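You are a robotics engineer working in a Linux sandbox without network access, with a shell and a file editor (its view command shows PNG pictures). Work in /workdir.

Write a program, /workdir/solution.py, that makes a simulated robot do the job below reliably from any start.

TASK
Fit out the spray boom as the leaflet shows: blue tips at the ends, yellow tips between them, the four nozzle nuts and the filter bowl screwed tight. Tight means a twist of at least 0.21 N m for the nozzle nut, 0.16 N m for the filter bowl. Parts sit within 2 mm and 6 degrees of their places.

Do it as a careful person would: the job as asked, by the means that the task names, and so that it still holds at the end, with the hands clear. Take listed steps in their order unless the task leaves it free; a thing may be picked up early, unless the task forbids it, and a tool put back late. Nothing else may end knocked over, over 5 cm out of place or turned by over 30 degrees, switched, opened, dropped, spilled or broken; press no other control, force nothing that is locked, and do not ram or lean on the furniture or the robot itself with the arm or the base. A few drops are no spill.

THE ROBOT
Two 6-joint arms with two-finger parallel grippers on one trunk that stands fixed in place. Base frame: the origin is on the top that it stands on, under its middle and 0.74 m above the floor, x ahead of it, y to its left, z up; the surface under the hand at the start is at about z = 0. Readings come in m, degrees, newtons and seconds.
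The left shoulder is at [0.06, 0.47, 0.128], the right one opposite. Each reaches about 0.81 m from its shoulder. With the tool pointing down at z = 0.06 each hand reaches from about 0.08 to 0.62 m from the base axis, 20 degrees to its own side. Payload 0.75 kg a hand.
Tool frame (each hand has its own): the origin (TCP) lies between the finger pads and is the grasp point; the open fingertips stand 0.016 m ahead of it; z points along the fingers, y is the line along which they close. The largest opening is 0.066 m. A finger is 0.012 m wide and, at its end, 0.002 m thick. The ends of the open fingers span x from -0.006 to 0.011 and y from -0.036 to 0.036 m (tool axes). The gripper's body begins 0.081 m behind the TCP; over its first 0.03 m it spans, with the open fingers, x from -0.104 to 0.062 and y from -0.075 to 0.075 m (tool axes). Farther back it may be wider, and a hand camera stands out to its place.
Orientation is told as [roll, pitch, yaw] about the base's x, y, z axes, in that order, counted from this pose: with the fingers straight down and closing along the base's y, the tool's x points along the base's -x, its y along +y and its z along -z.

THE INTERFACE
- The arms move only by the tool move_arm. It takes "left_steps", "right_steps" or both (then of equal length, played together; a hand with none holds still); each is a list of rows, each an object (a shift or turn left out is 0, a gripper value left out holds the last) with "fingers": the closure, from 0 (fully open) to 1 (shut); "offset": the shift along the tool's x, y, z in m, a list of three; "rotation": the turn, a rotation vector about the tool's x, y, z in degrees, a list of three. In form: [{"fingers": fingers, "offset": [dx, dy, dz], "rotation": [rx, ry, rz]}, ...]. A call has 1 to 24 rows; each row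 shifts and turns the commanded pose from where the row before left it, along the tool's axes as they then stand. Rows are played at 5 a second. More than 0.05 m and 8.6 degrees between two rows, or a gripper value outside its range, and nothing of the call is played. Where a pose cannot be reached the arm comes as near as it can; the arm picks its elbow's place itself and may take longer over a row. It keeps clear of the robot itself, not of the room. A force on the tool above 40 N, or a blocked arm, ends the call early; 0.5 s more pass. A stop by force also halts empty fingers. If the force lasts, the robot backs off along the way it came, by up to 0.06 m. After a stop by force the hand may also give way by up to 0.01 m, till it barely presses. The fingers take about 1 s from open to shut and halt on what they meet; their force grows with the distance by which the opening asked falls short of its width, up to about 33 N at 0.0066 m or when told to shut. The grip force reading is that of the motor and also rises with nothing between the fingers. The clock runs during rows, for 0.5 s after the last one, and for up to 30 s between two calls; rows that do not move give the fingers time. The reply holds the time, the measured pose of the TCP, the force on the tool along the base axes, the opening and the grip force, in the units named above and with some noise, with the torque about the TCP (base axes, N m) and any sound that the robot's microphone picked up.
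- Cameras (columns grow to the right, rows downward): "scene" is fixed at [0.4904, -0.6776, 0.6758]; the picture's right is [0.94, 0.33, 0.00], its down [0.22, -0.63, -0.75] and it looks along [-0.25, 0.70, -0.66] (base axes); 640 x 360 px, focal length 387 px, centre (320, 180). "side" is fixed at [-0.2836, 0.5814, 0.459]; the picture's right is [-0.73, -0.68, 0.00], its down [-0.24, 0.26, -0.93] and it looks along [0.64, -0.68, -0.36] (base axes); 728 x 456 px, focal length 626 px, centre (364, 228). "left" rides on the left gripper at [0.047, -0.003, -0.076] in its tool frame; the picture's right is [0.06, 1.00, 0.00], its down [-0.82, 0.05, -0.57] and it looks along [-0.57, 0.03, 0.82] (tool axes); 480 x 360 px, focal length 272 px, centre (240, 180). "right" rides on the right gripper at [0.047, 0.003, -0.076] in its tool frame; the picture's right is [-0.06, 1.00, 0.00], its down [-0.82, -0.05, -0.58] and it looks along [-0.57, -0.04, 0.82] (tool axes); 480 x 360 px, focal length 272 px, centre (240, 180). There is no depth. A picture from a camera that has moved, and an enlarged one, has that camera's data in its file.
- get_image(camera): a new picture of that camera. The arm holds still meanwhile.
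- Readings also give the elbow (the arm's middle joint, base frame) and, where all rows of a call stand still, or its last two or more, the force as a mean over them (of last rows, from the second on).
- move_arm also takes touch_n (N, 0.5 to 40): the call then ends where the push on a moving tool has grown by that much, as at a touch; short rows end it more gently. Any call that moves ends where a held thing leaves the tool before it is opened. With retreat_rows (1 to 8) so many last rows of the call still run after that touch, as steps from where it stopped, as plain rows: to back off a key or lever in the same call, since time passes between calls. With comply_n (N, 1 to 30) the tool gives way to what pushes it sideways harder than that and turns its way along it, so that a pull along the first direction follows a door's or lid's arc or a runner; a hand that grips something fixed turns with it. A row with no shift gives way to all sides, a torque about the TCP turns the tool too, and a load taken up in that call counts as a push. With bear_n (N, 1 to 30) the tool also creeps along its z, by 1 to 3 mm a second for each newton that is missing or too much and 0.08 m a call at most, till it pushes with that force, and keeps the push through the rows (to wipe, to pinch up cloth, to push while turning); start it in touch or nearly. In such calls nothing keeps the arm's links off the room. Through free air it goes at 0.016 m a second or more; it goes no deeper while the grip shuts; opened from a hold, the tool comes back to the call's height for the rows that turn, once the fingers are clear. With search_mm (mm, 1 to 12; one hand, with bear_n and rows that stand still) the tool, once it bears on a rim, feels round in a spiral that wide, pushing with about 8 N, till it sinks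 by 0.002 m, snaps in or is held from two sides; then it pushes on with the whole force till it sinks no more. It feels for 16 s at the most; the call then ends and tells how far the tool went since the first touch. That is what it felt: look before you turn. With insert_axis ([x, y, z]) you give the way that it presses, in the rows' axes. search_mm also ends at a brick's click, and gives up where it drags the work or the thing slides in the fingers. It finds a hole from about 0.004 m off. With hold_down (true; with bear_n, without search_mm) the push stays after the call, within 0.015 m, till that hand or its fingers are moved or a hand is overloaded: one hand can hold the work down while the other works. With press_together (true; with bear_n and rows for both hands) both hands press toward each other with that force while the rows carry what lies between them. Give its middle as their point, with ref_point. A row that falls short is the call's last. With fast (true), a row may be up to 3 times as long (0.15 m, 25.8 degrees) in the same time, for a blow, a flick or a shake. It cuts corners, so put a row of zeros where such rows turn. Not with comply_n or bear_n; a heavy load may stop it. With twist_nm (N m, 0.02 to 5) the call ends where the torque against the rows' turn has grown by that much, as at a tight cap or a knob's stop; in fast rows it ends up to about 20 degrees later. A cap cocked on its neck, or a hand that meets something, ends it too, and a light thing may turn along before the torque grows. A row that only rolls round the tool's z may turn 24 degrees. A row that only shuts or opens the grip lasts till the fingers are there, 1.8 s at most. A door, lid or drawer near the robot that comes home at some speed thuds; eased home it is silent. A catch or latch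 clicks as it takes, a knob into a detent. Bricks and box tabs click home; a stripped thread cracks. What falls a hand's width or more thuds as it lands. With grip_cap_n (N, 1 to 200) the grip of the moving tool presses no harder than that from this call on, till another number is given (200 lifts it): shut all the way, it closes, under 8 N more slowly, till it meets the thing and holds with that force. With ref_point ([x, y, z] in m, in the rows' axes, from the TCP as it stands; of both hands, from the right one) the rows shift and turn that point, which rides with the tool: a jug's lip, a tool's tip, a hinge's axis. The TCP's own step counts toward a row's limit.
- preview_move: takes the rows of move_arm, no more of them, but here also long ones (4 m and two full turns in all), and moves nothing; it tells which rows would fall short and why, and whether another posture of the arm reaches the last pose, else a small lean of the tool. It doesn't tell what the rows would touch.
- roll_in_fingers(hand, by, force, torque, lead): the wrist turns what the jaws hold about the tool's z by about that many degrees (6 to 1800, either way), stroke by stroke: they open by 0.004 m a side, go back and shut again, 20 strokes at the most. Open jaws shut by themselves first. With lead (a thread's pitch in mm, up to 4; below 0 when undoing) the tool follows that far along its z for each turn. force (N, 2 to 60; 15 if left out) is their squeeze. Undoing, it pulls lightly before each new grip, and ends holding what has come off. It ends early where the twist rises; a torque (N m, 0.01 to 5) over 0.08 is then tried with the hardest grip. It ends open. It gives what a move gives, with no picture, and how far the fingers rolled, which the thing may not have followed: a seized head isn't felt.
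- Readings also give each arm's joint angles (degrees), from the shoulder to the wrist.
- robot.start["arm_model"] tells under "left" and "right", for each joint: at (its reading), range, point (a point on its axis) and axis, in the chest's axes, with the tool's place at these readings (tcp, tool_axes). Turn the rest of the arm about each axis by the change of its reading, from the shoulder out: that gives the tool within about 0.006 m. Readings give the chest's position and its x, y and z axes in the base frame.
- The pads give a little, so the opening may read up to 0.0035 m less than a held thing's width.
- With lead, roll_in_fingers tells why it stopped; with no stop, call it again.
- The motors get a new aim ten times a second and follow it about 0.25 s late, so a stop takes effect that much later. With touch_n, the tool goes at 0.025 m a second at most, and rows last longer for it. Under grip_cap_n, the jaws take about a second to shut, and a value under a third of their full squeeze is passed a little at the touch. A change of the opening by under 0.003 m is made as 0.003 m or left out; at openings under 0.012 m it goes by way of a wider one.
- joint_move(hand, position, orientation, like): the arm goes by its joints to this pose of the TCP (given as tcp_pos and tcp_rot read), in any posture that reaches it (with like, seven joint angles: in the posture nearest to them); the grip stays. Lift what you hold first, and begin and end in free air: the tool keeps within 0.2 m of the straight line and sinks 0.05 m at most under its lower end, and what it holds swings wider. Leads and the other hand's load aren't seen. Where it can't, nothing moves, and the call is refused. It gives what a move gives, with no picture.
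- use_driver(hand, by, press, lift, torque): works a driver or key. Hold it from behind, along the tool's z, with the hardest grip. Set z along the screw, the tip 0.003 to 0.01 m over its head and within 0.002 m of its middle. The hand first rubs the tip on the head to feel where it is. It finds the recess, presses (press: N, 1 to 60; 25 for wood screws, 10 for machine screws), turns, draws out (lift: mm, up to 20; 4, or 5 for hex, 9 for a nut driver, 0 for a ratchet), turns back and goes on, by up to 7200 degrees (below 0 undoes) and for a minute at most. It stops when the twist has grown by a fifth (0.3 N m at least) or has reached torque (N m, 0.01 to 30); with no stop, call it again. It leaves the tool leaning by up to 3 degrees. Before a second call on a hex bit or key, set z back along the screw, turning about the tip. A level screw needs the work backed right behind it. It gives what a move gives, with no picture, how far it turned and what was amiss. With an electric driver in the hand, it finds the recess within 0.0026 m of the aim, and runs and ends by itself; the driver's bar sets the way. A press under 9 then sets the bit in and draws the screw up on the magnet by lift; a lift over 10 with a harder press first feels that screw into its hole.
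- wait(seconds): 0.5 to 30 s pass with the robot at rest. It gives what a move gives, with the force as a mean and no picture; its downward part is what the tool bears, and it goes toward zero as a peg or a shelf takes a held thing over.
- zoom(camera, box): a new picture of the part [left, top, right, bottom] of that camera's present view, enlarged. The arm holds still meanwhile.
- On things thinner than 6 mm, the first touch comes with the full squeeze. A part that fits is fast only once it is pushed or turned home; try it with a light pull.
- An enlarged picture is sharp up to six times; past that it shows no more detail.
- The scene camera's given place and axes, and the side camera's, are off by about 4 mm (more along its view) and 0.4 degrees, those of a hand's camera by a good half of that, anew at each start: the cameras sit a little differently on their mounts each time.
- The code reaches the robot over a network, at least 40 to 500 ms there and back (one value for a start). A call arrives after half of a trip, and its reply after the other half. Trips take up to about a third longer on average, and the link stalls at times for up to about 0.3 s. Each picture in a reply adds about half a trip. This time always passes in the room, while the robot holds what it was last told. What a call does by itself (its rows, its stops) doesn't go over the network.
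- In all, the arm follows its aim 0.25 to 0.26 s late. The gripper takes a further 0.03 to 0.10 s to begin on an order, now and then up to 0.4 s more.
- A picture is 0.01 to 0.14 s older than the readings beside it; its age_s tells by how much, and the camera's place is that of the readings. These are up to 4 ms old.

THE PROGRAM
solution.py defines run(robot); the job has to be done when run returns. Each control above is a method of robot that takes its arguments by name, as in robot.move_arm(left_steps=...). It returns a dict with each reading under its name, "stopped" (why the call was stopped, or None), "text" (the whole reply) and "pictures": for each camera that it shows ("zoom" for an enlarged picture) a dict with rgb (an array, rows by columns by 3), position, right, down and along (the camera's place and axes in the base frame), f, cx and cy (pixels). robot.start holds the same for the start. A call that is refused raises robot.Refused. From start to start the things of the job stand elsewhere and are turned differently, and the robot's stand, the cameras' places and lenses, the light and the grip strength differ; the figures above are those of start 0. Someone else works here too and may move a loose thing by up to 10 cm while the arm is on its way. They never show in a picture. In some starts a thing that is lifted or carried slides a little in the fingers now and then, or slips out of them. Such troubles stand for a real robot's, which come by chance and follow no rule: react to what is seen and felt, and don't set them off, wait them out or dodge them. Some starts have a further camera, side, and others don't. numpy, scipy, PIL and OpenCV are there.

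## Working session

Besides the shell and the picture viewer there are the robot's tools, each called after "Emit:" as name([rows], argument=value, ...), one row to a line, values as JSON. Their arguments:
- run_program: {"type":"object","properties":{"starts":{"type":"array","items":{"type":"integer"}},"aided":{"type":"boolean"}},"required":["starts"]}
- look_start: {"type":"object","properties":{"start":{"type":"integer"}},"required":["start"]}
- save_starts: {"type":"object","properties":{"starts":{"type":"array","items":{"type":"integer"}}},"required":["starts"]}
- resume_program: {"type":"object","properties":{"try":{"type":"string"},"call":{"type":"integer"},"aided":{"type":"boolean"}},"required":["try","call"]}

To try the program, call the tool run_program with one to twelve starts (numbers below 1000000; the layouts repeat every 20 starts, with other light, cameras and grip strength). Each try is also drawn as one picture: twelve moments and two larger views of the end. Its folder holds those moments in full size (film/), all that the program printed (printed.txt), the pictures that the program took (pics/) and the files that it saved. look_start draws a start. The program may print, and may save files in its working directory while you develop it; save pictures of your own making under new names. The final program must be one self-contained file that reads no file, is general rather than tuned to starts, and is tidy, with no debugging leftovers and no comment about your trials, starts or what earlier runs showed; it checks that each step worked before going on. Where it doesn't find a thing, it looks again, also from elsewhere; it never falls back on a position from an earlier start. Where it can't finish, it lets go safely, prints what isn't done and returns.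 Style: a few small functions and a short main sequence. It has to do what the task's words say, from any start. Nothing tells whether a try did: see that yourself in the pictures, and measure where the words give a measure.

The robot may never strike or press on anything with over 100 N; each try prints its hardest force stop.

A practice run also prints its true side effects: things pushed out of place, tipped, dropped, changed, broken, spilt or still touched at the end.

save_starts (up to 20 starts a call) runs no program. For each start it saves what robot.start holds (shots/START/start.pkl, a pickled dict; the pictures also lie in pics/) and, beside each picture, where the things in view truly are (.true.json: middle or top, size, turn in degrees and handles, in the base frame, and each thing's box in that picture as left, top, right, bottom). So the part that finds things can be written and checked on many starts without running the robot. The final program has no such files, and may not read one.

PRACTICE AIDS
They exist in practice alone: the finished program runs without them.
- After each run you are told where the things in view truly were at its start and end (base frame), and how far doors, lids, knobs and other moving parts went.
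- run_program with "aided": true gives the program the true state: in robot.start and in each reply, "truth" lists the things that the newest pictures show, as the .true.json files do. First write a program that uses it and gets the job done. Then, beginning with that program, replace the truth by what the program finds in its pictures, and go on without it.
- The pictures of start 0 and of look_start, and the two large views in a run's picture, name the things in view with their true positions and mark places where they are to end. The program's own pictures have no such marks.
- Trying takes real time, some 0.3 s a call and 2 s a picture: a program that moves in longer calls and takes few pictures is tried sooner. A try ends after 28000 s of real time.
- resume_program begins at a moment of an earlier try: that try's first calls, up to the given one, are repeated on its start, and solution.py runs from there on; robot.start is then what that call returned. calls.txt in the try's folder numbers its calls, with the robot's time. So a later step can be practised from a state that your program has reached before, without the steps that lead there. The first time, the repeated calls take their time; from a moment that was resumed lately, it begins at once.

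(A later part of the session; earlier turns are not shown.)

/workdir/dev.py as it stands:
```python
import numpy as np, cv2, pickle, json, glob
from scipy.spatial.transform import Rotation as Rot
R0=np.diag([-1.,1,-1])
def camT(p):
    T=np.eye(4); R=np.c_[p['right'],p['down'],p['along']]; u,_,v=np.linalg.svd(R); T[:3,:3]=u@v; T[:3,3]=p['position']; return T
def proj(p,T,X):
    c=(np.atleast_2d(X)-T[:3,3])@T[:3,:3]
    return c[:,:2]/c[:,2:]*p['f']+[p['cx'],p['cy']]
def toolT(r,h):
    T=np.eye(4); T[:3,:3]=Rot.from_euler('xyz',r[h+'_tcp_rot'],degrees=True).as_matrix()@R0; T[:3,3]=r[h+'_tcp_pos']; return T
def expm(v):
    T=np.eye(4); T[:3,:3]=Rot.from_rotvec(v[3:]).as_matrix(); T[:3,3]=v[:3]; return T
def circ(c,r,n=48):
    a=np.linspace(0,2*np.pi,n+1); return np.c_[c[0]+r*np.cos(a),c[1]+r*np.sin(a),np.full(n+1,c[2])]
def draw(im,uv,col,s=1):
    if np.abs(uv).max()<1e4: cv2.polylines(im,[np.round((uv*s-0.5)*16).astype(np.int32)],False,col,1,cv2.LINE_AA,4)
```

```bash
cd /workdir; cat src/b_shapes.py src/c_fit.py
```

```text
# ---------------------------------------------------------------- shapes

# A convex piece of a thing, with the tone that is stronger inside its outline than outside.
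# A mark is a flat patch that shows only from the side that its normal points to.
Piece = namedtuple("Piece", "tone points normal", defaults=[None])


def lathe(*profile, y=0):
    a = np.arange(36) * 10 * DEG
    return MM * np.vstack([np.c_[r * np.cos(a), y + r * np.sin(a), z + 0 * a] for r, z in profile])


def block(half_x, half_y, heights, corner, y=0):
    a = (np.arange(20) + 0.5) * 18 * DEG
    rim = np.c_[np.cos(a), np.sin(a)]
    rim = np.sign(rim) * (np.array([half_x, half_y]) - corner) + corner * rim + [0, y]
    return MM * np.vstack([np.c_[rim, z + 0 * a] for z in heights])


def placed(shape, frame):
    return [Piece(p.tone, carry(frame, p.points), None if p.normal is None else frame[:3, :3] @ p.normal)
            for p in shape]


def tip_shape(tone):
    return [Piece(tone, lathe((4.2, 0), (4.7, 0.5), (4.7, 4))),
            Piece(tone, lathe((9.5, 4), (9.5, 6.5))),
            Piece(tone, lathe((6, 6.5), (6, 17.4), (4.3, 19))),
            Piece("hole", lathe((0.9, 19)), UP)]


SHAPES = {
    "strainer": [Piece("grey", lathe((6.5, 0), (7, 0.5), (7, 26))),
                 Piece("white", lathe((9.5, 26), (9.5, 30))),
                 Piece("hole", lathe((5, 29)), UP)],
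    "blue tip": tip_shape("blue"),
    "yellow tip": tip_shape("yellow"),
    "red tip": tip_shape("red"),
    "nut": [Piece("red", lathe((14.2, 0), (14.2, 17))),
            Piece("red", lathe((13.75, 17), (13.75, 19.3), (13, 20))),
            Piece("dark", lathe((6.5, 20)), UP),
            Piece("dark", lathe((10.8, 0)), -UP)],
    "filter": [Piece("red", lathe((8.5, 0), (9, 0.5), (9, 4.5))),
               Piece("grey", lathe((9, 4.5), (9, 36))),
               Piece("red", lathe((9, 36), (9, 41), (8, 42)))],
    "bowl": [Piece("grey", lathe((16.5, 13), (16.5, 47.8), (15.3, 49))),
             Piece("dark", lathe((17.6, 0), (17.6, 13))),
             Piece("white", lathe((16.5, 47.8)), UP)],
}

# colour, eye: the colour that gives a part away, and the height on its axis at which it shows.
# pinch, width: the height at which the pads take it, and its width there.
# tilts: the angles between its axis and the vertical at which it can rest on the table.
# meets, guided, enters, home: its foot's heights where it first passes something on the boom,
#     where the boom begins to guide it, where it may be let go, and where it is fitted.
# push: the force in N with which it is put in while it is held.
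# press: the fingers' opening for pressing it home. tight: the twist in N m, if it is screwed on.
Kind = namedtuple("Kind", "colour eye pinch width tilts meets guided enters home push press tight")
KINDS = {
    "strainer": Kind("white", 29, 26, 19, (0, 85, 180), 68, 67, 62, 43, 8, 12.5, 0),
    "blue tip": Kind("blue", 9, 16, 12, (0, 108), 73, 72, 69, 69, 12, 0, 0),
    "yellow tip": Kind("yellow", 9, 16, 12, (0, 108), 73, 72, 69, 69, 12, 0, 0),
    "red tip": Kind("red", 9, 16, 12, (0,), 73, 72, 69, 69, 12, 0, 0),
    "nut": Kind("orange", 12, 11, 29, (0, 90, 180), 88, 69, 65, 59, 5, 0, 0.21),
    "filter": Kind("red", 40, 34, 18, (0, 90), 52, 51, 47, 44, 15, 0, 0),
    "bowl": Kind("glass", 30, 35, 33, (0, 92, 180), 86, 53, 48, 41, 5, 0, 0.16),
}


@dataclass(eq=False)
class Part:
    kind: str
    frame: np.ndarray
    merit: float = 0

    @property
    def sizes(self):
        return KINDS[self.kind]

    @property
    def shape(self):
        return placed(SHAPES[self.kind], self.frame)

    @property
    def points(self):
        return np.vstack([piece.points for piece in self.shape])

    @property
    def middle(self):
        return carry(self.frame, UP * self.sizes.pinch * MM)

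    @property
    def tilt(self):
        return degrees_between(self.frame[:3, 2], UP)


def resting(kind, tilt, heading):
    """The frame of a part that rests on the table with its middle over the origin."""
    part = Part(kind, pose(axes=turn(heading * DEG * UP) @ turn([0, tilt * DEG, 0])))
    return pose(-np.r_[part.middle[:2], part.points[:, 2].min()]) @ part.frame


def attitudes(kind, step):
    """The tilts and headings at which a part can rest, upright first."""
    return [(tilt, heading) for tilt in KINDS[kind].tilts for heading in range(0, 360 if tilt % 180 else 1, step)]


# The boom's frame lies on the table under the filter neck, with y along the pipe
# and x toward the brass inlet.
STEMS = (-180, -60, 60, 180)
INLET = np.array([35, 0, 27]) * MM
PLATE = [Piece("white", np.vstack([block(24, half, [10], 4) for half in range(225, 0, -20)]))]
BOOM = ([Piece("dark", block(12.65, 12.65, [10.4 if abs(y) < 100 else 18, 39.8], 2.5, y)) for y in STEMS]
        + [Piece("dark", block(16, 17.5, [10.4, 39.8], 3))]
        + [Piece("dark", lathe((13.5, 40), (13.5, 51), (12.5, 52))), Piece("hole", lathe((9.3, 50.8)), UP)]
        + [Piece("dark", lathe((10.5, 40), (10.5, 67), (9.5, 68), y=y)) for y in STEMS]
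        + [Piece("hole", lathe((7.3, 66.9), y=y), UP) for y in STEMS])
PIPES = [block(13, 193, [10, 40], 5), block(15, 12, [10, 40], 5) + INLET * [1, 0, 0]]
BOOM_ROOM = PIPES + [block(18, 198, [10, 88], 10), PLATE[0].points]

# Corners of one finger in the tool's frame, with y counted from its pad.
FINGERTIP = MM * np.array([[8.64, 0.03, 16.44], [-1.13, -0.1, 16.06], [8.64, 1.64, 16.44], [-1.13, 1.64, 16.06],
                           [14.68, 14.97, -14], [-12.12, 3.05, -14]])
FINGER_ROOT = MM * np.array([[20, 3, -35], [20, 26, -35], [-20, 26, -35], [-20, 3, -35], [25, 70, -50], [-25, 5, -50]])
HAND = MM * np.array([[x, y, -75] for x in (-104, -52, 0, 62) for y in (-75, -25, 25, 75)]
                     + [[x, y, z] for x in (-45, 45) for y in (-35, 35) for z in (-150, -220)] + [[-110, 0, -130]])


def finger_pair(corners, opening):
    return [(corners + [0, opening / 2, 0]) * [1, side, 1] for side in (-1, 1)]


# ---------------------------------------------------------------- fitting outlines to pictures

TONES = {
    "red": lambda r, g, b: (r - g) / 70,
    "grey": lambda r, g, b: ((r + b) / 2 - g) / 35,
    "blue": lambda r, g, b: (b - (r + g) / 2) / 90,
    "yellow": lambda r, g, b: ((r + g) / 2 - b) / 90,
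    "white": lambda r, g, b: r / 90,
    "dark": lambda r, g, b: -np.minimum(np.maximum(g, b), 120) / 60,
    "hole": lambda r, g, b: -1.5 * np.log((r + g + b) / 3 + 12),
}
COLOURS = {
    "mat": lambda r, g, b: (g > 1.12 * r + 4) & (g > 1.07 * b + 2),
    "orange": lambda r, g, b: (r > 1.45 * g + 10) & (g > 1.3 * b),
    "red": lambda r, g, b: (r > 1.45 * g + 10) & (g < 1.3 * b),
    "yellow": lambda r, g, b: (g > 1.45 * b + 15) & (r > 0.95 * g) & (r < 1.45 * g + 10),
    "blue": lambda r, g, b: (b > 1.15 * g + 10) & (b > 1.3 * r + 10),
    "white": lambda r, g, b: (b > 0.88 * r) & (r > 0.88 * g) & (b > 140),
    "glass": lambda r, g, b: (b > 1.05 * r) & (b > 0.9 * g) & (b < 1.2 * g) & (g > 55) & (r < 170),
}


def white_balance(picture):
    """The gains that give the green mat its usual tint and brightness."""
    r, g, b = picture["rgb"].reshape(-1, 3).T.astype(float)
    mat = (g > 1.8 * r) & (g > 1.15 * b) & (g > 35)
    if mat.sum() < 1000:
        return np.ones(3)
    cast = np.median(b[mat] / g[mat]) / 0.72
    return np.array([cast ** 0.6, 1, 1 / cast]) * 120 / np.median(g[mat])


class View:
    """A picture, its camera's pose, and the part of it that the fingers hide."""

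    def __init__(self, picture, camera, gains):
        self.rgb = cv2.GaussianBlur((picture["rgb"] * gains).astype(np.float32), (0, 0), 0.7)
        self.camera = camera
        self.focal, self.centre = picture["f"], np.array([picture["cx"], picture["cy"]])
        self.hidden = np.zeros(self.rgb.shape[:2], np.uint8)
        self.tones = {}

    def tone(self, name):
        if name not in self.tones:
            self.tones[name] = TONES[name](*self.rgb.transpose(2, 0, 1))
        return self.tones[name]

    def colour(self, name):
        return COLOURS[name](*self.rgb.transpose(2, 0, 1)) * (1 - self.hidden).astype(np.float32)

    def depth(self, points):
        return (points - self.camera[:3, 3]) @ self.camera[:3, 2]

    def project(self, points):
        local = (points - self.camera[:3, 3]) @ self.camera[:3, :3]
        return local[..., :2] / np.maximum(local[..., 2:], 0.005) * self.focal + self.centre

    def on_level(self, pixels, height):
        """Where the rays through these pixels meet a level plane."""
        flat = (np.asarray(pixels, float) - self.centre) / self.focal
        rays = flat @ self.camera[:3, :2].T + self.camera[:3, 2]
        return self.camera[:3, 3] + rays * (height - self.camera[2, 3]) / np.minimum(rays[..., 2:], -0.05)

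    def cover(self, points, margin=0):
        """Mask of the convex hull of the points."""
        mask = np.zeros_like(self.hidden)
        hull = cv2.convexHull(np.round(8 * (self.project(points) - 0.5)).astype(np.int32))
        cv2.fillConvexPoly(mask, hull, 1, shift=3)
        if margin:
            cv2.polylines(mask, [hull], True, 1, 2 * margin, shift=3)
        return mask

    def hide(self, points):
        self.hidden |= self.cover(points, int(self.focal / 130))

    def shows(self, pixels, border=3):
        height, width = self.hidden.shape
        inside = (pixels >= border).all(-1) & (pixels < [width - border, height - border]).all(-1)
        columns, rows = np.where(inside[..., None], pixels, 0).astype(int).T
        return inside & (self.hidden[rows, columns] == 0).T

    def sample(self, image, pixels):
        return map_coordinates(image, [pixels[..., 1] - 0.5, pixels[..., 0] - 0.5], order=1, mode="nearest")


def outline(view, shape):
    """Visible points on the outlines of a shape's pieces, their outward normals and their tones."""
    hulls = []
    for piece in shape:
        points = piece.points[view.depth(piece.points) > 0.02]
        facing = piece.normal is None or unit(view.camera[:3, 3] - piece.points[0]) @ piece.normal > 0.4
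        if len(points) > 2 and facing:
            pixels = view.project(points)
            order = cv2.convexHull(pixels.astype(np.float32), returnPoints=False)[:, 0]
            sides = np.roll(pixels[order], -1, 0) - pixels[order]
            hulls.append((piece, points[order], pixels[order], sides, unit(sides[:, ::-1] * [1, -1])))
    found = [(np.zeros((0, 3)), np.zeros((0, 2)), np.zeros(0, "U6"))]
    for n, (piece, corners, _, sides, normals) in enumerate(hulls):
        ends = np.r_[0, np.cumsum(norm(sides, axis=1))]
        at = np.interp(np.arange(0, ends[-1], np.clip(ends[-1] / 60, 2, 6)), ends, np.arange(len(ends)))
        side, share = np.minimum(at.astype(int), len(corners) - 1), at[:, None] % 1
        points = corners[side] * (1 - share) + np.roll(corners, -1, 0)[side] * share
        pixels = view.project(points)
        keep = view.shows(pixels)
        for m, (other, _, other_pixels, _, other_normals) in enumerate(hulls):
            merges = other.tone == piece.tone and piece.normal is None
            if m != n and other.normal is None and (merges or m > n) and keep.any():
                outside = (pixels @ other_normals.T - (other_pixels * other_normals).sum(1)).max(1)
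                keep &= outside > (0.3 * np.sign(m - n) if merges else 1.5)
        found.append((points[keep], normals[side[keep]], np.full(keep.sum(), piece.tone, "U6")))
    return [np.concatenate(column) for column in zip(*found)]


def edge_offsets(view, pixels, normals, tones, reach):
    """How far along each normal its tone falls off, in pixels (nan where it doesn't)."""
    steps = np.arange(-reach - 1, reach + 1.01, 0.5)
    profiles = np.zeros((len(pixels), len(steps)))
    for name in set(tones):
        mine = tones == name
        profiles[mine] = view.sample(view.tone(name), pixels[mine, None] + steps[:, None] * normals[mine, None])
    fall, steps = profiles[:, :-4] - profiles[:, 4:], steps[2:-2]
    before, peak, after = fall[:, :-2], fall[:, 1:-1], fall[:, 2:]
    merit = np.where((peak >= before) & (peak > after) & (peak > 0.1), np.sqrt(np.abs(peak)), 0)
    best = np.arange(len(pixels)), np.argmax(merit * np.exp(-0.5 * (steps[1:-1] / reach) ** 2), axis=1)
    bend = np.minimum(before[best] - 2 * peak[best] + after[best], -1e-6)
    return np.where(merit[best] > 0, steps[1:-1][best[1]] + 0.25 * (before[best] - after[best]) / bend, np.nan)


Fit = namedtuple("Fit", "frame score count")


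def fit_edges(views, edges, frame, spread, reach, pivot=None):
    """Move a frame till its edges lie on the pictures' edges.

    edges(view, frame) lists them; spread says how far each shift and turn about the pivot is
    likely to go; reach is how far the first search for edges goes. The score is the share of
    edge points that found their match.
    """
    pivot = frame[:3, 3] if pivot is None else pivot
    spread, change, matched = np.asarray(spread, float), np.zeros(6), [np.zeros(0)]
    for step in range(9):
        now, normal, target, matched = nudged(frame, change, pivot), np.eye(6), -change / (spread + 1e-12), []
        for view in views:
            points, normals, tones = edges(view, now)
            if len(points) < 6:
                matched.append(np.zeros(1))
                continue
            pixels = view.project(points)
            per_metre = view.focal / np.median(view.depth(points))
            close = max(1.0, 0.3 * MM * per_metre)
            search = max(2 * close, reach * per_metre * 0.62 ** step)
            offsets = edge_offsets(view, pixels, normals, tones, search)
            matched.append(np.abs(offsets) < close)
            weights = np.nan_to_num(1 / (1 + (3 * offsets / search) ** 2)) / (0.7 * search) ** 2
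            arms = points - pivot - change[:3]
            motions = [np.broadcast_to(e, arms.shape) for e in np.eye(3)] + [np.cross(e, arms) for e in np.eye(3)]
            slopes = np.array([((view.project(points + 1e-5 * m) - pixels) * normals).sum(1) for m in motions])
            slopes *= 1e5 * spread[:, None]
            normal += slopes * weights @ slopes.T
            target += slopes * weights @ np.nan_to_num(offsets)
        change = change + spread * np.linalg.solve(normal, target)
    matched = np.concatenate(matched)
    return Fit(nudged(frame, change, pivot), matched.mean(), int(matched.sum()))


def fit_shape(views, shape, frame, spread, reach, pivot=None):
    return fit_edges(views, lambda view, now: outline(view, placed(shape, now)), frame, spread, reach, pivot)


def finger_edges(view, tool, opening):
    """Points, normals and tones of the fingertips' outlines."""
    points, normals = [], []
    for side, corners in zip((-1, 1), finger_pair(FINGERTIP, opening)):
        corners = carry(tool, corners)
        for a, b, count in ((4, 2, 20), (2, 0, 3), (0, 1, 16), (1, 5, 20)):
            points.append(np.linspace(corners[a], corners[b], count + 4)[2:-2])
            along = unit(view.project(corners[b]) - view.project(corners[a]))
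            normals.append(np.tile(side * along[::-1] * [-1, 1], (count, 1)))
    points, normals = np.vstack(points), np.vstack(normals)
    keep = view.shows(view.project(points))
    return points[keep], normals[keep], np.full(keep.sum(), "dark")
```

```bash
cd /workdir; cat src/a_geometry.py src/d_arm.py src/g_bench.py
```

```text
"""Fit out the spray boom: strainers, tips, nuts, line filter and bowl, in the leaflet's order.

The arms' readings are too coarse for these fits, so all fine work is steered by the hand
cameras: outlines of the boom, the parts and the fingertips are fitted to the pictures' edges.
Lengths are in metres, except in the tables of shapes, which are in millimetres.
"""
from collections import namedtuple
from copy import copy
from dataclasses import dataclass
from functools import cache

import cv2
import numpy as np
from numpy.linalg import inv, norm
from scipy.ndimage import map_coordinates
from scipy.spatial.transform import Rotation

MM = 0.001
DEG = np.pi / 180
UP = np.array([0.0, 0.0, 1.0])
POINTING_DOWN = np.diag([-1.0, 1.0, -1.0])


class Trouble(Exception):
    """A step did not work out."""


# ---------------------------------------------------------------- geometry

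def pose(position=(0, 0, 0), axes=np.eye(3)):
    frame = np.eye(4)
    frame[:3, :3], frame[:3, 3] = axes, position
    return frame


def turn(vector):
    return cv2.Rodrigues(np.asarray(vector, float))[0]


def turn_vector(axes):
    return Rotation.from_matrix(axes).as_rotvec()


def carry(frame, points):
    return np.asarray(points) @ frame[:3, :3].T + frame[:3, 3]


def nudged(frame, change, pivot=None):
    """The frame shifted by change[:3] and turned by change[3:] about the pivot."""
    pivot = frame[:3, 3] if pivot is None else pivot
    spin = turn(change[3:])
    return pose(pivot + change[:3] - spin @ pivot, spin) @ frame


def gap(frame, goal):
    """The shift and the turn that take the frame to the goal."""
    return np.r_[goal[:3, 3] - frame[:3, 3], turn_vector(goal[:3, :3] @ frame[:3, :3].T)]


def raised(frame, height):
    return pose(height * UP) @ frame


def unit(vector):
    return vector / np.maximum(norm(vector, axis=-1, keepdims=True), 1e-12)


def swing(start, end):
    """The least turn that takes one direction to another."""
    axis = np.cross(start, end)
    return turn(unit(axis) * np.arctan2(norm(axis), start @ end))


def degrees_between(a, b):
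    return np.arccos(np.clip((unit(a) * unit(b)).sum(-1), -1, 1)) / DEG


def level_match(frames, others):
    """The shift and turn along the table that take some frames nearest to others."""
    ends = [[0, -0.07, 0], [0, 0.07, 0]]
    a, b = (np.vstack([carry(frame, ends) for frame in group]) * [1, 1, 0] for group in (frames, others))
    spin = turn(np.angle(np.vdot((a - a.mean(0)) @ [1, 1j, 0], (b - b.mean(0)) @ [1, 1j, 0])) * UP)
    return pose(b.mean(0) - spin @ a.mean(0), spin)


def down(x, y, z, yaw=0, pitch=0):
    return pose([x, y, z], turn(yaw * DEG * UP) @ turn([0, pitch * DEG, 0]) @ POINTING_DOWN)


# ---------------------------------------------------------------- the arms

JOINTS = [0, 1, 3, 4, 5, 6]
SLACK = np.array([0.12, 0.7, 0.45, 0.12, 0.25, 0.15]) * DEG
STIFFNESS = 370
FULL_OPENING = 0.066
CRUISE = 0.16


class Chain:
    """One arm's joints, from the model that the robot gives."""

    def __init__(self, start, name):
        model, chest = start["arm_model"][name], np.array(start["chest position"])
        self.home = np.radians(model["at"])[JOINTS]
        self.points, self.axes = np.array(model["point"])[JOINTS] + chest, unit(np.array(model["axis"])[JOINTS])
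        self.tool = pose(chest + model["tcp"], Rotation.from_matrix(np.transpose(model["tool_axes"])).as_matrix())
        self.shoulder, elbow, wrist = self.points[[1, 2, 4]]
        self.span, self.hand = norm(elbow - self.shoulder) + norm(wrist - elbow), norm(self.tool[:3, 3] - wrist)

    def forward(self, angles):
        """The tool's pose at these angles, and how it moves with each of them."""
        frame, axes, points = np.eye(4), [], []
        for axis, point, angle in zip(self.axes, self.points, angles - self.home):
            axes.append(frame[:3, :3] @ axis)
            points.append(carry(frame, point))
            spin = turn(axis * angle)
            frame = frame @ pose(point - spin @ point, spin)
        frame = frame @ self.tool
        return frame, np.c_[np.cross(axes, frame[:3, 3] - points), axes].T

    def solve(self, goal, angles):
        """The angles near the given ones that bring the tool nearest to the goal."""
        for _ in range(40):
            frame, slopes = self.forward(angles)
            step = np.linalg.solve(slopes.T @ slopes + 1e-5 * np.eye(6), slopes.T @ gap(frame, goal))
            angles = angles + step / max(1, np.abs(step).max() / 0.4)
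            if np.abs(step).max() < 1e-5:
                break
        return angles

    def posture(self, goal):
        """The angles for a pose, with the elbow up and the wrist bent forward."""
        wrist, angles = self.wrist(goal), self.home.copy()
        angles[0] = np.arctan2(wrist[1], wrist[0]) * self.axes[0, 2]
        frame, slopes = self.forward(angles)
        angles[5] += gap(frame, goal)[3:] @ slopes[3:, 5]
        angles = self.solve(goal, angles)
        angles[5] = (angles[5] + np.pi) % (2 * np.pi) - np.pi
        return angles

    def wrist(self, tools):
        return tools[..., :3, 3] - self.hand * tools[..., :3, 2] - self.shoulder

    def strain(self, tools):
        """The cost of each pose: it grows as the arm stretches, and is infinite out of reach."""
        wrist = self.wrist(tools)
        stretch = norm(wrist, axis=-1) / self.span
        side = unit(np.cross(UP, wrist))
        forearm = wrist - np.cross(unit(wrist), side) * self.span * np.sqrt(np.maximum(1 - stretch ** 2, 0))[..., None]
        hinge, bend = np.cross(forearm, tools[..., :3, 2]), degrees_between(forearm, tools[..., :3, 2])
        within = ((stretch < 0.975) & (norm(wrist[..., :2], axis=-1) > 0.2) & (bend > 20) & (bend < 116)
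                  & (degrees_between(hinge, side) < 80) & (degrees_between(hinge, tools[..., :3, 1]) < 160))
        return np.where(within, 0.5 * np.exp((stretch - 0.975) / 0.02), np.inf)

    def drawn_in(self, tool):
        """The pose, shifted toward the shoulder if it is out of reach."""
        wrist = self.wrist(tool)
        beyond = norm(wrist[:2]) - np.sqrt((0.98 * self.span) ** 2 - wrist[2] ** 2)
        return pose(-max(beyond, 0) * unit(wrist * [1, 1, 0])) @ tool


def camera_frame(picture):
    axes = np.c_[picture["right"], picture["down"], picture["along"]]
    return pose(picture["position"], Rotation.from_matrix(axes).as_matrix())


def zoom_box(picture, points):
    """The part of a camera's picture that holds these points of its frame, with a margin."""
    size = np.array(picture["rgb"].shape[1::-1])
    pixels = points[:, :2] / points[:, 2:] * picture["f"] + [picture["cx"], picture["cy"]]
    half = size / 2 * np.clip(((np.ptp(pixels, axis=0) + 70) / size).max(), 0.3, 1)
    middle = np.clip((pixels.min(0) + pixels.max(0)) / 2, half, size - half)
    return np.r_[middle - half, middle + half].astype(int).tolist()


class Arm:
    """An arm, moved in terms of where its tool truly is.

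    That differs from its reading by a bias in each joint and a small remaining error.
    The part that it holds is kept in the tool's frame.
    """

    def __init__(self, robot, name):
        self.robot, self.name, self.chain = robot, name, Chain(robot.start, name)
        self.side = np.sign(self.chain.shoulder[1])
        self.note(robot.start)
        self.aim, self.first_picture = self.chain.forward(self.angles)[0], robot.start["pictures"][name]
        self.mount = self.given_mount = inv(self.aim) @ camera_frame(self.first_picture)
        self.gains = white_balance(self.first_picture)
        self.bias, self.error, self.play, self.bend = np.zeros((4, 6))
        self.held, self.origin, self.shut = None, None, False

    @property
    def tool(self):
        return nudged(self.chain.forward(self.angles + self.bias)[0], self.error)

    @property
    def load(self):
        return Part(self.held.kind, self.tool @ self.held.frame)

    def note(self, reply):
        axes = Rotation.from_euler("xyz", reply[self.name + "_tcp_rot"], degrees=True).as_matrix()
        reading = pose(reply[self.name + "_tcp_pos"], axes @ POINTING_DOWN)
        self.angles = self.chain.solve(reading, np.radians(reply[self.name + "_joint angles"])[JOINTS])
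        self.opening, self.force = reply[self.name + "_width"], reply[self.name + "_wrist_force"][2]
        self.twist = reply[self.name + "_torque"][2]

    def correct(self, tool, angles):
        """Take note that the tool was seen to be at this pose when the joints read these angles."""
        reading, slopes = self.chain.forward(angles)
        weighed = slopes.T / np.repeat([5 * MM, 0.5 * DEG], 3) ** 2
        self.bias = np.linalg.solve(weighed @ slopes + np.eye(6) / (2 * DEG) ** 2, weighed @ gap(reading, tool))
        self.error = gap(self.chain.forward(angles + self.bias)[0], tool)

    def play_rows(self, rows):
        reply = self.robot.move_arm(**{self.name + "_steps": rows})
        self.note(reply)
        if reply["stopped"]:
            self.aim = self.chain.forward(self.angles)[0]
            self.play, self.bend = np.zeros((2, 6))
            raise Trouble(f"the {self.name} arm was stopped: {reply['stopped']}")

    def send(self, aims):
        for first in range(0, len(aims), 24):
            batch = aims[first:first + 24]
            steps = inv([self.aim] + batch[:-1]) @ batch
            before, self.aim = self.aim, batch[-1]
            try:
                self.play_rows([{"offset": step[:3, 3].tolist(), "rotation": (turn_vector(step[:3, :3]) / DEG).tolist()}
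                                for step in steps])
            except self.robot.Refused as refusal:
                self.aim = before
                raise Trouble(f"the {self.name} arm refused to move: {refusal}") from refusal

    def line(self, goal, stride):
        """Poses on the straight way to the goal, easing in and out, with the wrist inside its range."""
        start, first, last = self.tool, self.angles + self.bias, self.chain.posture(goal)
        swept = np.abs(last - first)[[0, 3, 4, 5]].sum()
        count = int(1.6 * max(norm(gap(start, goal)[:3]) / stride, swept / (7 * DEG))) + 1
        return [pose((start + share * (goal - start))[:3, 3], self.chain.forward(first + share * (last - first))[0][:3, :3])
                for share in (1 - np.cos(np.arange(1, count + 1) / count * np.pi)) / 2]

    def go(self, goal, stride=0.03):
        """Move in a straight line. Each joint is sent ahead by its sag and by its slack."""
        angles = self.angles + self.bias
        lead = self.chain.solve(self.aim, self.angles) - angles - SLACK * self.play
        aims, self.bend = [], np.zeros(6)
        for frame in self.line(self.chain.drawn_in(goal), stride):
            before, angles = angles, self.chain.solve(nudged(self.chain.drawn_in(frame), -self.error), angles)
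            self.play = np.clip(self.play + (angles - before) / (0.02 * DEG), -1, 1)
            aims.append(self.chain.forward(angles + lead + SLACK * self.play)[0])
        self.send(aims)

    def rise(self, height=CRUISE):
        if self.tool[2, 3] < height - 0.01:
            self.go(raised(self.tool, height - self.tool[2, 3]), 0.02)

    def travel(self, goal):
        """Go to above a pose, over everything on the table."""
        self.rise()
        self.go(raised(goal, max(CRUISE - goal[2, 3], 0)))

    def park(self):
        if self.side * self.tool[1, 3] < 0.38:
            self.travel(down(0.28, self.side * 0.42, 0.2))

    def sink(self, point, target, force, steer_above=-1.0):
        """Sink in small steps till a point of the tool is at the target or the tool pushes with that force.

        Sinking keeps the joints sliding, so the point can be steered finely. What a step falls
        short by is turned into a straight downward push, which stays on till unload.
        """
        slopes = self.chain.forward(self.angles)[1]
        give = slopes @ slopes[2] / STIFFNESS
        stride, lean = min(2 * MM, 4 * give[2]), give / give[2] - np.r_[UP, 0, 0, 0]
        at, push, short, forces = carry(self.tool, point), 0, 0, [self.force]
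        while at[2] > target[2] + stride / 3 and push < force and self.force < 34 and len(forces) < 80:
            step = np.r_[0.55 * (target - at)[:2] * (at[2] > steer_above), -stride, 0, 0, 0] - short * lean
            self.send([nudged(self.aim, step)])
            before, at = at, carry(self.tool, point)
            short = stride - (before - at)[2]
            self.bend = self.bend + short * give / give[2]
            push = self.force - min(np.median(forces[:4]), 9)
            forces.append(self.force)

    def unload(self):
        if self.bend[2] > 0:
            self.send([nudged(self.aim, self.bend * share) for share in (0.5, 1)])
        self.bend = np.zeros(6)

    def roll(self, degrees, lead=0.0):
        """Turn about the tool's axis, going forward by lead for each full turn."""
        shares = np.linspace(0, degrees, int(abs(degrees) / 22) + 2)[1:]
        self.send([self.aim @ pose(lead * share / 360 * UP, turn(share * DEG * UP)) for share in shares])

    def fingers(self, opening):
        self.shut = opening == 0
        self.play_rows([{"fingers": float(np.clip(1 - opening / FULL_OPENING, 0, 1))}])

    def look(self, around=None):
        """A picture from the hand's camera, enlarged round the given points if there are any."""
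        if around is None:
            picture = self.robot.get_image(camera=self.name)["pictures"][self.name]
        else:
            box = zoom_box(self.first_picture, carry(inv(self.tool @ self.mount), around))
            picture = self.robot.zoom(camera=self.name, box=box)["pictures"]["zoom"]
        self.angles = self.chain.solve(camera_frame(picture) @ inv(self.given_mount), self.angles)
        view = View(picture, self.tool @ self.mount, self.gains)
        for corners in finger_pair(np.vstack([FINGERTIP, FINGER_ROOT]), self.opening):
            view.hide(carry(self.tool, corners))
        return view

    def find_mount(self):
        """Find the camera's true place on the hand from where it sees the fingertips."""
        self.fingers(0.02)
        view = self.look(carry(self.tool, np.vstack(finger_pair(FINGERTIP[:4], self.opening))))
        view.camera, view.hidden = self.given_mount, 0 * view.hidden
        fit = fit_edges([view], lambda view, tool: finger_edges(view, tool, self.opening), np.eye(4),
                        [3 * MM] * 3 + [0] * 3, 8 * MM)
        if fit.score > 0.6:
            self.mount = inv(fit.frame) @ self.given_mount


# ---------------------------------------------------------------- knowing the bench

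# Places to look from with the left hand, as x, y, z, yaw and pitch; the right hand mirrors them.
STATIONS = np.array([[0.16, 0.08, 0.24, 0, 25], [0.16, 0.3, 0.24, 0, 25], [0.34, 0.3, 0.24, 0, 10], [0.32, 0.1, 0.22, 0, 10]])
SECOND_LOOKS = np.array([[0, 0, 0, 0, 0], [0, -0.07, 0, 0, 8], [0.02, 0.07, 0, 0, -8]])


class Bench:
    """Both arms, and what they have seen."""

    def __init__(self, robot):
        self.arms = [Arm(robot, "left"), Arm(robot, "right")]
        self.boom, self.ground, self.loose, self.fitted, self.surveys = None, None, [], [], 0

    def use(self, arm):
        for other in self.arms:
            if other is not arm:
                other.park()

    def look_from(self, arm, tool):
        self.use(arm)
        arm.travel(tool)
        if arm.opening < FULL_OPENING - 3 * MM:
            arm.fingers(FULL_OPENING)
        return arm.look()

    def stations(self, arm, round_number):
        shift = SECOND_LOOKS[round_number % len(SECOND_LOOKS)]
        return [down(*station * [1, arm.side, 1, 1, 1]) for station in STATIONS + shift]

    def over_boom(self, arm, boom):
        along = boom[:3, 1] * np.sign(boom[1, 1])
        return down(*(boom[:3, 3] + 0.14 * arm.side * along)[:2], 0.19)

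    def sight_boom(self, arm, stations):
        for station in stations:
            fit = spot_boom(self.look_from(arm, station))
            if fit:
                return fit.frame
        raise Trouble("the boom is not in sight")

    def find_boom(self):
        """Find the boom, and tie both arms to it where each of them sees it."""
        stations = [station for round_number in (1, 0, 2) for station in self.stations(self.arms[0], round_number)]
        rough, sightings = self.sight_boom(self.arms[0], stations), []
        for arm in self.arms:
            stations = [pose([x, y * arm.side, 0]) @ self.over_boom(arm, rough) for x, y in ((0, 0), (0.03, -0.07))]
            self.use(arm)
            arm.travel(stations[0])
            arm.find_mount()
            sightings.append((inv(self.sight_boom(arm, stations)) @ arm.tool, arm.tool, arm.angles))
        on_boom, on_table, angles = zip(*sightings)
        self.boom = level_match(on_boom, on_table)
        for arm, tool, joints in zip(self.arms, on_boom, angles):
            arm.correct(self.boom @ tool, joints)

    def survey(self):
        """Look the table over for loose parts and for what is in the way."""
        views = [self.look_from(arm, station) for arm in self.arms
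                 for station in [self.over_boom(arm, self.boom)] + self.stations(arm, self.surveys)]
        self.surveys += 1
        self.ground = ground_heights(views)
        self.loose = distinct(by_merit(part for view in views for part in spot_parts(view, self.boom, self.ground)))

    def refresh(self, view):
        """Take over the parts that a new view shows, and return them."""
        seen = distinct(by_merit(spot_parts(view, self.boom, self.ground)))
        self.loose = distinct(seen + self.loose)
        return seen

    def landmarks(self):
        """The boom, and what shows of the parts on it."""
        return placed(BOOM, self.boom) + [piece for part in self.fitted for piece in part.shape[not part.sizes.tight:]]

    def room(self, without=None):
        solids = MAST + [carry(self.boom, points) for points in PIPES] + [piece.points for piece in self.landmarks()]
        return Room(self.ground, solids + [part.points for part in self.loose if part is not without])
```

```bash
cd /workdir; cat src/e_find.py src/f_plan.py exp/dev.py; cat build.py
```

```text
# ---------------------------------------------------------------- finding things

CELL = 3 * MM
TABLE = np.mgrid[-0.03:0.75:CELL, -0.66:0.66:CELL, 0:1].astype(np.float32)[..., 0].transpose(1, 2, 0)


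def from_above(view, image, height):
    """An image of the view, laid out on the table's cells as if all of it were at that height."""
    return cv2.remap(image, view.project(TABLE + height * UP).astype(np.float32) - 0.5, None, cv2.INTER_LINEAR)


def blobs(view, colour, width, height):
    """The pixels at the middles of patches that have this colour and about this width."""
    flat, size = from_above(view, view.colour(colour), height), width / CELL
    strength = cv2.GaussianBlur(flat, (0, 0), 0.3 * size) - cv2.GaussianBlur(flat, (0, 0), 0.7 * size)
    peaks = (strength > 0.12) & (strength == cv2.dilate(strength, np.ones((int(size) + 1,) * 2, np.uint8)))
    return view.project(TABLE[peaks] + height * UP)


def spot_boom(view):
    """Try the boom's outline round each patch that may be its brass inlet."""
    blocks = MM * np.array([[0, y, 40] for y in STEMS + (0,)])
    plate = MM * np.array([[x, y, 10] for x in (-17, 17) for y in (-150, -120, -90, 90, 120, 150)])
    guesses = []
    for pixel in blobs(view, "yellow", 20 * MM, INLET[2]):
        for heading in np.arange(0, 360, 3) * DEG:
            frame = pose(view.on_level(pixel, INLET[2]), turn(heading * UP)) @ pose(-INLET)
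            pixels = view.project(carry(frame, np.vstack([blocks, plate])))
            light = (np.minimum(view.sample(view.tone("white"), pixels), 1.8) - 1.2) * view.shows(pixels)
            guesses.append((light[:5].sum() - light[5:].sum() / 2, frame))
    guesses.sort(key=lambda guess: guess[0])
    spread = [10 * MM] * 3 + [3 * DEG] * 3
    fits = [fit_shape([view], PLATE + BOOM, frame, spread, 10 * MM) for _, frame in guesses[:8]]
    fits = [fit_shape([view], PLATE + BOOM, fit.frame, spread, 3 * MM) for fit in fits]
    return max((fit for fit in fits if fit.score > 0.4 and fit.count > 100), key=lambda fit: fit.count, default=None)


def share_of_mat(view, part):
    """How much of the ring round a part shows the bare mat."""
    per_mm = view.focal / view.depth(part.middle) * MM
    ring = view.cover(part.points, int(12 * per_mm)) > view.cover(part.points, int(3 * per_mm)) + view.hidden
    return view.colour("mat")[ring].sum() / max(ring.sum(), 1)


def match_part(view, kind, pixel, tilt, heading, floor):
    """Fit a part in one of its resting poses to the patch at this pixel."""
    frame = raised(resting(kind, tilt, heading), floor)
    eye = carry(frame, UP * KINDS[kind].eye * MM)
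    seen = view.on_level(pixel, eye[2])
    spread = [5 * MM, 5 * MM, 3 * MM, 0, 0, 0.3 * (0 < tilt < 180)]
    fit = fit_shape([view], SHAPES[kind], pose(seen - eye) @ frame, spread, 0.3 * KINDS[kind].width * MM, seen)
    return Part(kind, fit.frame, fit.score * fit.count / (fit.count + 5))


def spot_part(view, kind, pixel):
    """The pose that best explains the patch at this pixel as a part of this kind."""
    first = match_part(view, kind, pixel, 0, 0, 0)
    on_board = share_of_mat(view, first) < 0.35
    if on_board:
        first = match_part(view, kind, pixel, 0, 0, 6 * MM)
    others = attitudes(kind, 30)[1:] if first.merit < 0.7 else []
    tries = [first] + [match_part(view, kind, pixel, tilt, heading, 10 * MM * on_board) for tilt, heading in others]
    best = max(tries, key=lambda part: part.merit + (0.25 if on_board else 0.1) * (part is first))
    whole = all(view.shows(view.project(part.points), 1).all() for part in (first, best))
    misplaced = kind == ("filter" if on_board else "red tip")
    return Part(kind, best.frame, best.merit * whole * (0.6 if misplaced else 1))


def spot_parts(view, boom, ground):
    """The loose parts that a view shows in full."""
    on_boom = sum(view.cover(carry(boom, points)) for points in BOOM_ROOM)
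    parts = []
    for kind, sizes in KINDS.items():
        for pixel in blobs(view, sizes.colour, max(sizes.width, 19) * MM, sizes.eye * MM):
            on_leaflet = ground[cell_of(view.on_level(pixel, sizes.eye * MM))] > 0.02
            if view.shows(pixel) and not on_boom[int(pixel[1]), int(pixel[0])] and not on_leaflet:
                parts.append(spot_part(view, kind, pixel))
    return [part for part in parts if part.merit > 0.43]


def distinct(parts):
    """The parts without those that take up the same room as an earlier one."""
    kept = []
    for part in parts:
        reach = 18 * MM + part.sizes.width * MM / 4
        if all(norm((part.points.mean(0) - other.points.mean(0))[:2]) > reach for other in kept):
            kept.append(part)
    return kept


def by_merit(parts):
    return sorted(parts, key=lambda part: -part.merit)


def cell_of(points):
    index = np.round((points[..., :2] - TABLE[0, 0, :2]) / CELL).astype(int)
    return np.clip(index[..., 0], 0, TABLE.shape[0] - 1), np.clip(index[..., 1], 0, TABLE.shape[1] - 1)


def ground_heights(views):
    """Heights over the table's cells. What covers the mat is a board if it is narrow.
    If it is wide, it is taken to rise away from the robot as the leaflet does."""
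    bare = np.max([cv2.blur(from_above(view, view.colour("mat"), 0), (5, 5)) for view in views], axis=0) > 0.6
    wide = cv2.morphologyEx(np.uint8(~bare), cv2.MORPH_OPEN, np.ones((51, 51), np.uint8))
    depth = np.cumsum(wide, axis=0)
    depth -= np.maximum.accumulate(depth * (wide == 0), axis=0)
    return np.where(wide, np.clip(1.4 * CELL * depth, 0.05, 0.27), 11 * MM * ~bare)


# ---------------------------------------------------------------- planning

LEVEL = 6 * MM
MAST = [lathe((55, 0), (55, 110)), lathe((30, 0), (30, 270)) - [0.015, 0, 0]]
LEANS = np.arange(-180, 180, 10)
SPINS = np.arange(-180, 180, 15)
PAD = 10 * MM
SPOTS = np.array([pose([x, y, 0]) for x in np.arange(0.1, 0.43, 0.025) for y in np.arange(-0.2, 0.21, 0.025)])

Move = namedtuple("Move", "cost arm part grip put")


class Room:
    """How far each place is from the nearest thing that stands as high."""

    def __init__(self, ground, solids):
        heights = ground.copy()
        for points in solids:
            hull = cv2.convexHull(np.int32(cell_of(points)[::-1]).T.copy())
            heights = np.maximum(heights, points[:, 2].max() * cv2.fillConvexPoly(np.zeros(heights.shape), hull, 1))
        self.gaps = CELL * np.array([cv2.distanceTransform(np.uint8(heights <= level), cv2.DIST_L2, 3).clip(0, 99)
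                                     for level in np.arange(0, 0.28, LEVEL)])

    def gap(self, points):
        level = np.clip(points[..., 2] / LEVEL, 0, len(self.gaps) - 1).astype(int)
        return self.gaps[(level,) + cell_of(points)] * (points[..., 2] > 0)

    def clutter(self, tools, opening):
        """The cost of each pose: about 1 for each corner of the hand that would touch something."""
        fingers = finger_pair(np.vstack([FINGERTIP[2:], FINGERTIP[2:4] / 2 + FINGERTIP[4:] / 2, FINGER_ROOT[1:3]]), opening)
        corners = np.vstack(fingers + [HAND])
        points = corners @ tools[..., :3, :3].swapaxes(-1, -2) + tools[..., None, :3, 3]
        return np.exp(-self.gap(points) / np.clip(5 * MM - 0.06 * corners[:, 2], 0, 12 * MM)).sum(-1)


def straddle(kind):
    """The fingers' opening for going down round a part."""
    return (KINDS[kind].width + 18) * MM


@cache
def grips(kind):
    """The tool's poses in a part's frame, for each lean against its axis and each spin about it."""
    return np.array([[pose(KINDS[kind].pinch * MM * UP, turn(spin * DEG * UP) @ turn([0, lean * DEG, 0]))
                      @ pose(PAD * UP, POINTING_DOWN) for spin in SPINS] for lean in LEANS])


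def grip_costs(room, arm, part, shifts):
    """The cost of holding a part, by its shift, the lean and the spin."""
    tools = part.frame @ grips(part.kind)
    usable = (np.abs(tools[..., 2, 1]) < 0.1) & (tools[..., 2, 2] < -0.45)
    tools = shifts[:, None] @ tools[usable]
    cost = arm.chain.strain(tools) + arm.chain.strain(pose(0.035 * UP) @ tools)
    cost += np.radians(degrees_between(tools[..., :3, 2], -UP)) + 0.2 * (1 + tools[..., 0, 0])
    cost[np.isfinite(cost)] += room.clutter(tools[np.isfinite(cost)], straddle(part.kind))
    costs = np.full((len(shifts),) + usable.shape, np.inf, np.float32)
    costs[:, usable] = cost
    return costs


def seat_strain(arm, kind, seat):
    sizes = KINDS[kind]
    return arm.chain.strain(down(*seat[:2, 3], (sizes.meets + sizes.pinch + 20) * MM + PAD))


def plan_relays(room, arms, kind, direct):
    """For each arm and lean: the cost still to come once a part is held so, and where to put it down.

    Putting a part down and taking it again passes it to the other arm, or stands it up.
    """
    rests = [Part(kind, resting(kind, tilt, heading)) for tilt, heading in attitudes(kind, 15)]
    ends = np.array([[carry(rest.frame, [0, 0, 0]), rest.middle] for rest in rests]) * [1, 1, 0] + MM * UP
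    gaps = room.gap(ends[:, None] + SPOTS[:, None, :3, 3]).min(-1) - KINDS[kind].width * MM / 2
    crowding = np.where(gaps > 6 * MM, 2 + 4 * np.exp(-gaps / (8 * MM)), np.inf)
    costs = np.array([[grip_costs(room, arm, rest, SPOTS) for rest in rests] for arm in arms])
    least, to_come = costs.min(-1), direct
    for _ in range(3):
        resting_cost = (least + to_come[:, None, None]).min(axis=(0, 3)) + crowding
        puts = least + resting_cost[..., None]
        to_come = np.minimum(direct, puts.min(axis=(1, 2)))

    def where(arm, lean):
        rest, spot = np.unravel_index(puts[arm, ..., lean].argmin(), crowding.shape)
        frame = SPOTS[spot] @ rests[rest].frame
        return frame, frame @ grips(kind)[lean, costs[arm, rest, spot, lean].argmin()]

    return to_come, where


def plan(bench, kind, seat):
    """The first move of the cheapest way to bring a part of this kind to the seat."""
    direct = np.array([np.where(LEANS == 0, 2 * seat_strain(arm, kind, seat), np.inf) for arm in bench.arms])
    parts = [part for part in bench.loose if part.kind == kind]
    if not parts:
        raise Trouble(f"no loose {kind} is in sight")
    costs = np.array([[grip_costs(room, arm, part, np.eye(4)[None])[0] + 0.5 * norm(gap(arm.tool, part.frame)[:2])
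                       for arm in bench.arms] for part in parts for room in [bench.room(without=part)]])
    to_come, where = direct, None
    if (costs + direct[..., None]).min() > 2.5:
        to_come, where = plan_relays(bench.room(), bench.arms, kind, direct)
    costs = costs + to_come[..., None]
    if not np.isfinite(costs.min()):
        raise Trouble(f"no {kind} is within reach")
    part, arm, lean, spin = np.unravel_index(costs.argmin(), costs.shape)
    put = where(arm, lean) if to_come[arm, lean] < direct[arm, lean] else None
    return Move(costs.min(), bench.arms[arm], parts[part], grips(kind)[lean, spin], put)


import sys,pickle,traceback,functools
np.set_printoptions(linewidth=200,suppress=True,precision=1)
KN={'tip strainer':'strainer','blue spray tip':'blue tip','yellow spray tip':'yellow tip','red spray tip':'red tip','nozzle nut':'nut','line filter':'filter','filter bowl':'bowl'}
LOGF=open('log.txt','w'); NPIC=[0]; RB=[None]; BN=[None]
def log(*a): print(f'[{RB[0].n}]',*a,file=LOGF,flush=True)
_print=print
def print(*a,**k):
    _print(*a,**k)
    if 'file' not in k: _print(f'[{RB[0].n}] >>>',*a,file=LOGF,flush=True)
def show(view,shapes,txt=''):
    im=(255*(np.clip(view.rgb[:,:,::-1],0,255)/255.)**.7).astype(np.uint8).copy()
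    for sh in shapes:
        for u in view.project(outline(view,sh)[0]): cv2.circle(im,tuple(np.round((u-.5)*16).astype(int)),11,(255,0,255),-1,cv2.LINE_AA,4)
    cv2.putText(im,f'{NPIC[0]} {txt}',(4,28),0,.45,(0,255,255),1)
    cv2.imwrite(f'd{NPIC[0]:03d}.jpg',im); NPIC[0]+=1; return f'd{NPIC[0]-1}'
class Counting:
    def __init__(s,r): s.r=r; s.n=0; s.start=r.start; s.Refused=r.Refused; s.truth=[]; s.last=None
    def __getattr__(s,k):
        def f(**kw):
            s.n+=1; r=getattr(s.r,k)(**kw)
            if k=='move_arm':
                s.last=r
                for l in r['text'].splitlines():
                    if 'sound' in l.lower() or 'short' in l.lower(): log('TEXT',l[:200])
            if r.get('truth'): s.truth=r['truth']
            return r
        return f
def near_truth(kind,p):
    T=[t for t in RB[0].truth if KN.get(t['name'])==kind]
    if not T: return ''
    t=min(T,key=lambda t:norm(np.array(t['centre'])-p)); return f"truth {np.array(t['centre'][:2])*1000} foot {t['foot_top_z'][0]*1000:.0f} tilt {t['tilt']}"
def yp(T): return '%.0f/%.0f/%.0f'%tuple(Rotation.from_matrix(T[:3,:3]@POINTING_DOWN).as_euler('ZYX',degrees=True))
_fit_shape=fit_shape
def fit_shape(views,shape,frame,spread,reach,pivot=None):
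    f=_fit_shape(views,shape,frame,spread,reach,pivot); fr=sys._getframe(1); who=fr.f_code.co_name
    if who in('pick','localise'):
        d=[show(v,[placed(shape,f.frame)],f'{who} {f.score:.2f}') for v in views]
        p=frame[:3,3] if pivot is None else pivot; g=gap(frame,f.frame); g[:3]=carry(f.frame@inv(frame),p)-p
        log('   fit',who,g[:3]*1000,g[3:]/DEG,f'{f.score:.2f}',f.count,*d,*((f.frame[:3,3]*1000,near_truth(fr.f_locals['part'].kind,f.frame[:3,3])) if who=='pick' else ()))
    if who=='<genexpr>': RB[0].fits.append((f,views,shape))
    return f
def wrap(name,after=None,before=None,cls=None):
    f=getattr(cls,name) if cls else globals()[name]
    def g(*a,**k):
        if name in('check_hold','height_on_seat'): RB[0].fits=[]
        b=before(*a,**k) if before else None
        try: r=f(*a,**k)
        except Trouble:
            if name=='check_hold': after(None,b,*a,**k)
            raise
        if after: after(r,b,*a,**k)
        return r
    setattr(cls,name,g) if cls else globals().__setitem__(name,g)
def a_hold(r,b,arm,view,reach):
    (o,v,sh),(n,_,_)=RB[0].fits; h=arm.held.frame
    log('   hold',h[:3,3]*1000,'axis',h[:2,2]/DEG,'refit',(n.frame-o.frame)[:3,3]*1000,(n.frame-o.frame)[:2,2]/DEG,f'{o.score:.2f}/{o.count} {n.score:.2f}/{n.count} w{arm.opening*1000:.1f}',show(v[0],[placed(sh,h)],'hold'),'est',arm.load.frame[:3,3]*1000,f'{arm.load.tilt:.1f}',near_truth(arm.held.kind,arm.load.middle))
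wrap('check_hold',a_hold)
def a_height(r,b,bench,arm,kind,seat):
    f,v,sh=max(RB[0].fits,key=lambda t:t[0].count)
    log('  height',kind,(f.frame-seat)[:3,3]*1000,f'{f.score:.2f}',show(v[0],[placed(sh,f.frame)],'height'),near_truth(kind,f.frame[:3,3]))
wrap('height_on_seat',a_height)
wrap('sink',lambda r,b,arm,point,target,force,*a:log('   sink',f'{b[0]:.1f}->{carry(arm.tool,point)[2]*1000:.1f} (to {target[2]*1000:.1f})','off',(carry(arm.tool,point)-target)[:2]*1000,f'F {b[1]}->{arm.force} lim {force} bend {arm.bend[2]*1000:.1f} steps {RB[0].n-b[2]}',yp(arm.tool)),lambda arm,point,*a:(carry(arm.tool,point)[2]*1000,arm.force,RB[0].n),Arm)
def a_go(r,b,arm,goal,*a):
    g=gap(arm.tool,arm.chain.drawn_in(goal))
    if norm(g[:3])>.009 or norm(g[3:])>3*DEG: log('   go missed',goal[:3,3]*1000,yp(goal),g[:3]*1000,g[3:]/DEG)
wrap('go',a_go,None,Arm)
TW=[]
def a_roll(r,b,arm,deg,lead=0):
    if lead: TW.append(f"{'.' if deg<5 else ''}{arm.twist*100:.0f}"+(f"({turn_vector(arm.chain.forward(arm.angles)[0][:3,:3].T@arm.aim[:3,:3])[2]/DEG:.1f})" if arm.twist>.14 else ''))
wrap('roll',a_roll,None,Arm)
def b_fingers(arm,o):
    if TW: log('    twist',*TW,'at',arm.tool[:3,3]*1000,'F',RB[0].last[arm.name+'_wrist_force'],'w',arm.opening,'g',RB[0].last[arm.name+'_gripper_force']); TW.clear()
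wrap('fingers',None,b_fingers,Arm)
wrap('plan',lambda m,b,bench,kind,seat:log(' plan',kind,m.arm.name,f'{m.cost:.1f}',m.part.middle*1000,f'tilt {m.part.tilt:.0f} merit {m.part.merit:.2f}',yp(m.part.frame@m.grip),*(('put',m.put[0][:3,3]*1000,yp(m.put[1])) if m.put else ())))
def a_survey(r,b,bench):
    log('survey',len(bench.loose),'; '.join(f'{p.kind} {p.middle[0]*1000:.0f},{p.middle[1]*1000:.0f} {p.merit:.2f}'+(f' t{p.tilt:.0f}' if p.tilt>1 else '') for p in sorted(bench.loose,key=lambda p:p.kind)))
    cv2.imwrite(f'ground{bench.surveys}.png',cv2.applyColorMap(np.uint8(np.sqrt(bench.ground/.27)*255),cv2.COLORMAP_VIRIDIS)[::-1,::-1])
wrap('survey',a_survey,None,Bench)
wrap('find_boom',lambda r,b,bench:log('boom',bench.boom[:3,3]*1000,turn_vector(bench.boom[:3,:3])/DEG,[(a.bias/DEG,a.error[:3]*1000,(a.mount-a.given_mount)[:3,3]*1000) for a in bench.arms]),None,Bench)
def ckpt(bench,kind,y):
    d=dict(bench.__dict__); d['arms']=[{k:(v.__dict__ if k in('chain','held') and v else v) for k,v in a.__dict__.items() if k!='robot'} for a in bench.arms]
    for k in('loose','fitted'): d[k]=[p.__dict__ for p in d[k]]
    pickle.dump((RB[0].n,d),open(f'ck{RB[0].n}.pkl','wb')); log('=====',kind,y,'clock',RB[0].last['clock'] if RB[0].last else 0)
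wrap('fit_part',None,ckpt)
def restore(robot):
    import base64
    robot.n,d=pickle.loads(base64.b64decode(STATE)); b=Bench.__new__(Bench); b.__dict__.update(d); b.arms=[]
    for k in('loose','fitted'): setattr(b,k,[Part(**p) for p in d[k]])
    for x in d['arms']:
        a=Arm.__new__(Arm); a.__dict__.update(x); a.chain=Chain.__new__(Chain); a.chain.__dict__.update(x['chain']); a.robot=robot; b.arms.append(a)
    return b
_run=run
def run(robot):
    RB[0]=robot=Counting(robot); robot.fits=[]
    if 'STATE' in globals():
        b=restore(robot); g=globals(); g['Bench']=lambda r:b; b.find_boom=lambda:None; sv=b.survey
        def once(): del b.survey, b.find_boom
        b.survey=once; g['STEPS']=STEPS[len(b.fitted):][:g.get('NSTEPS',99)]
    if 'ONLY' in globals(): globals()['STEPS']=ONLY
    try: _run(robot)
    except Exception: log(traceback.format_exc()); raise
    log('end',robot.last['clock'])
import sys,glob
s=''.join(open(f).read() for f in sorted(glob.glob('/workdir/src/[a-y]_*.py')))
import base64
for f in sys.argv[1:] or ['/workdir/src/z_main.py']:
    s+='STATE=%r\n'%base64.b64encode(open(f,'rb').read()) if f.endswith('.pkl') else open(f).read()
open('/workdir/solution.py','w').write(s)
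compile(s,'solution.py','exec')
print(len(s.splitlines()),'lines')
```

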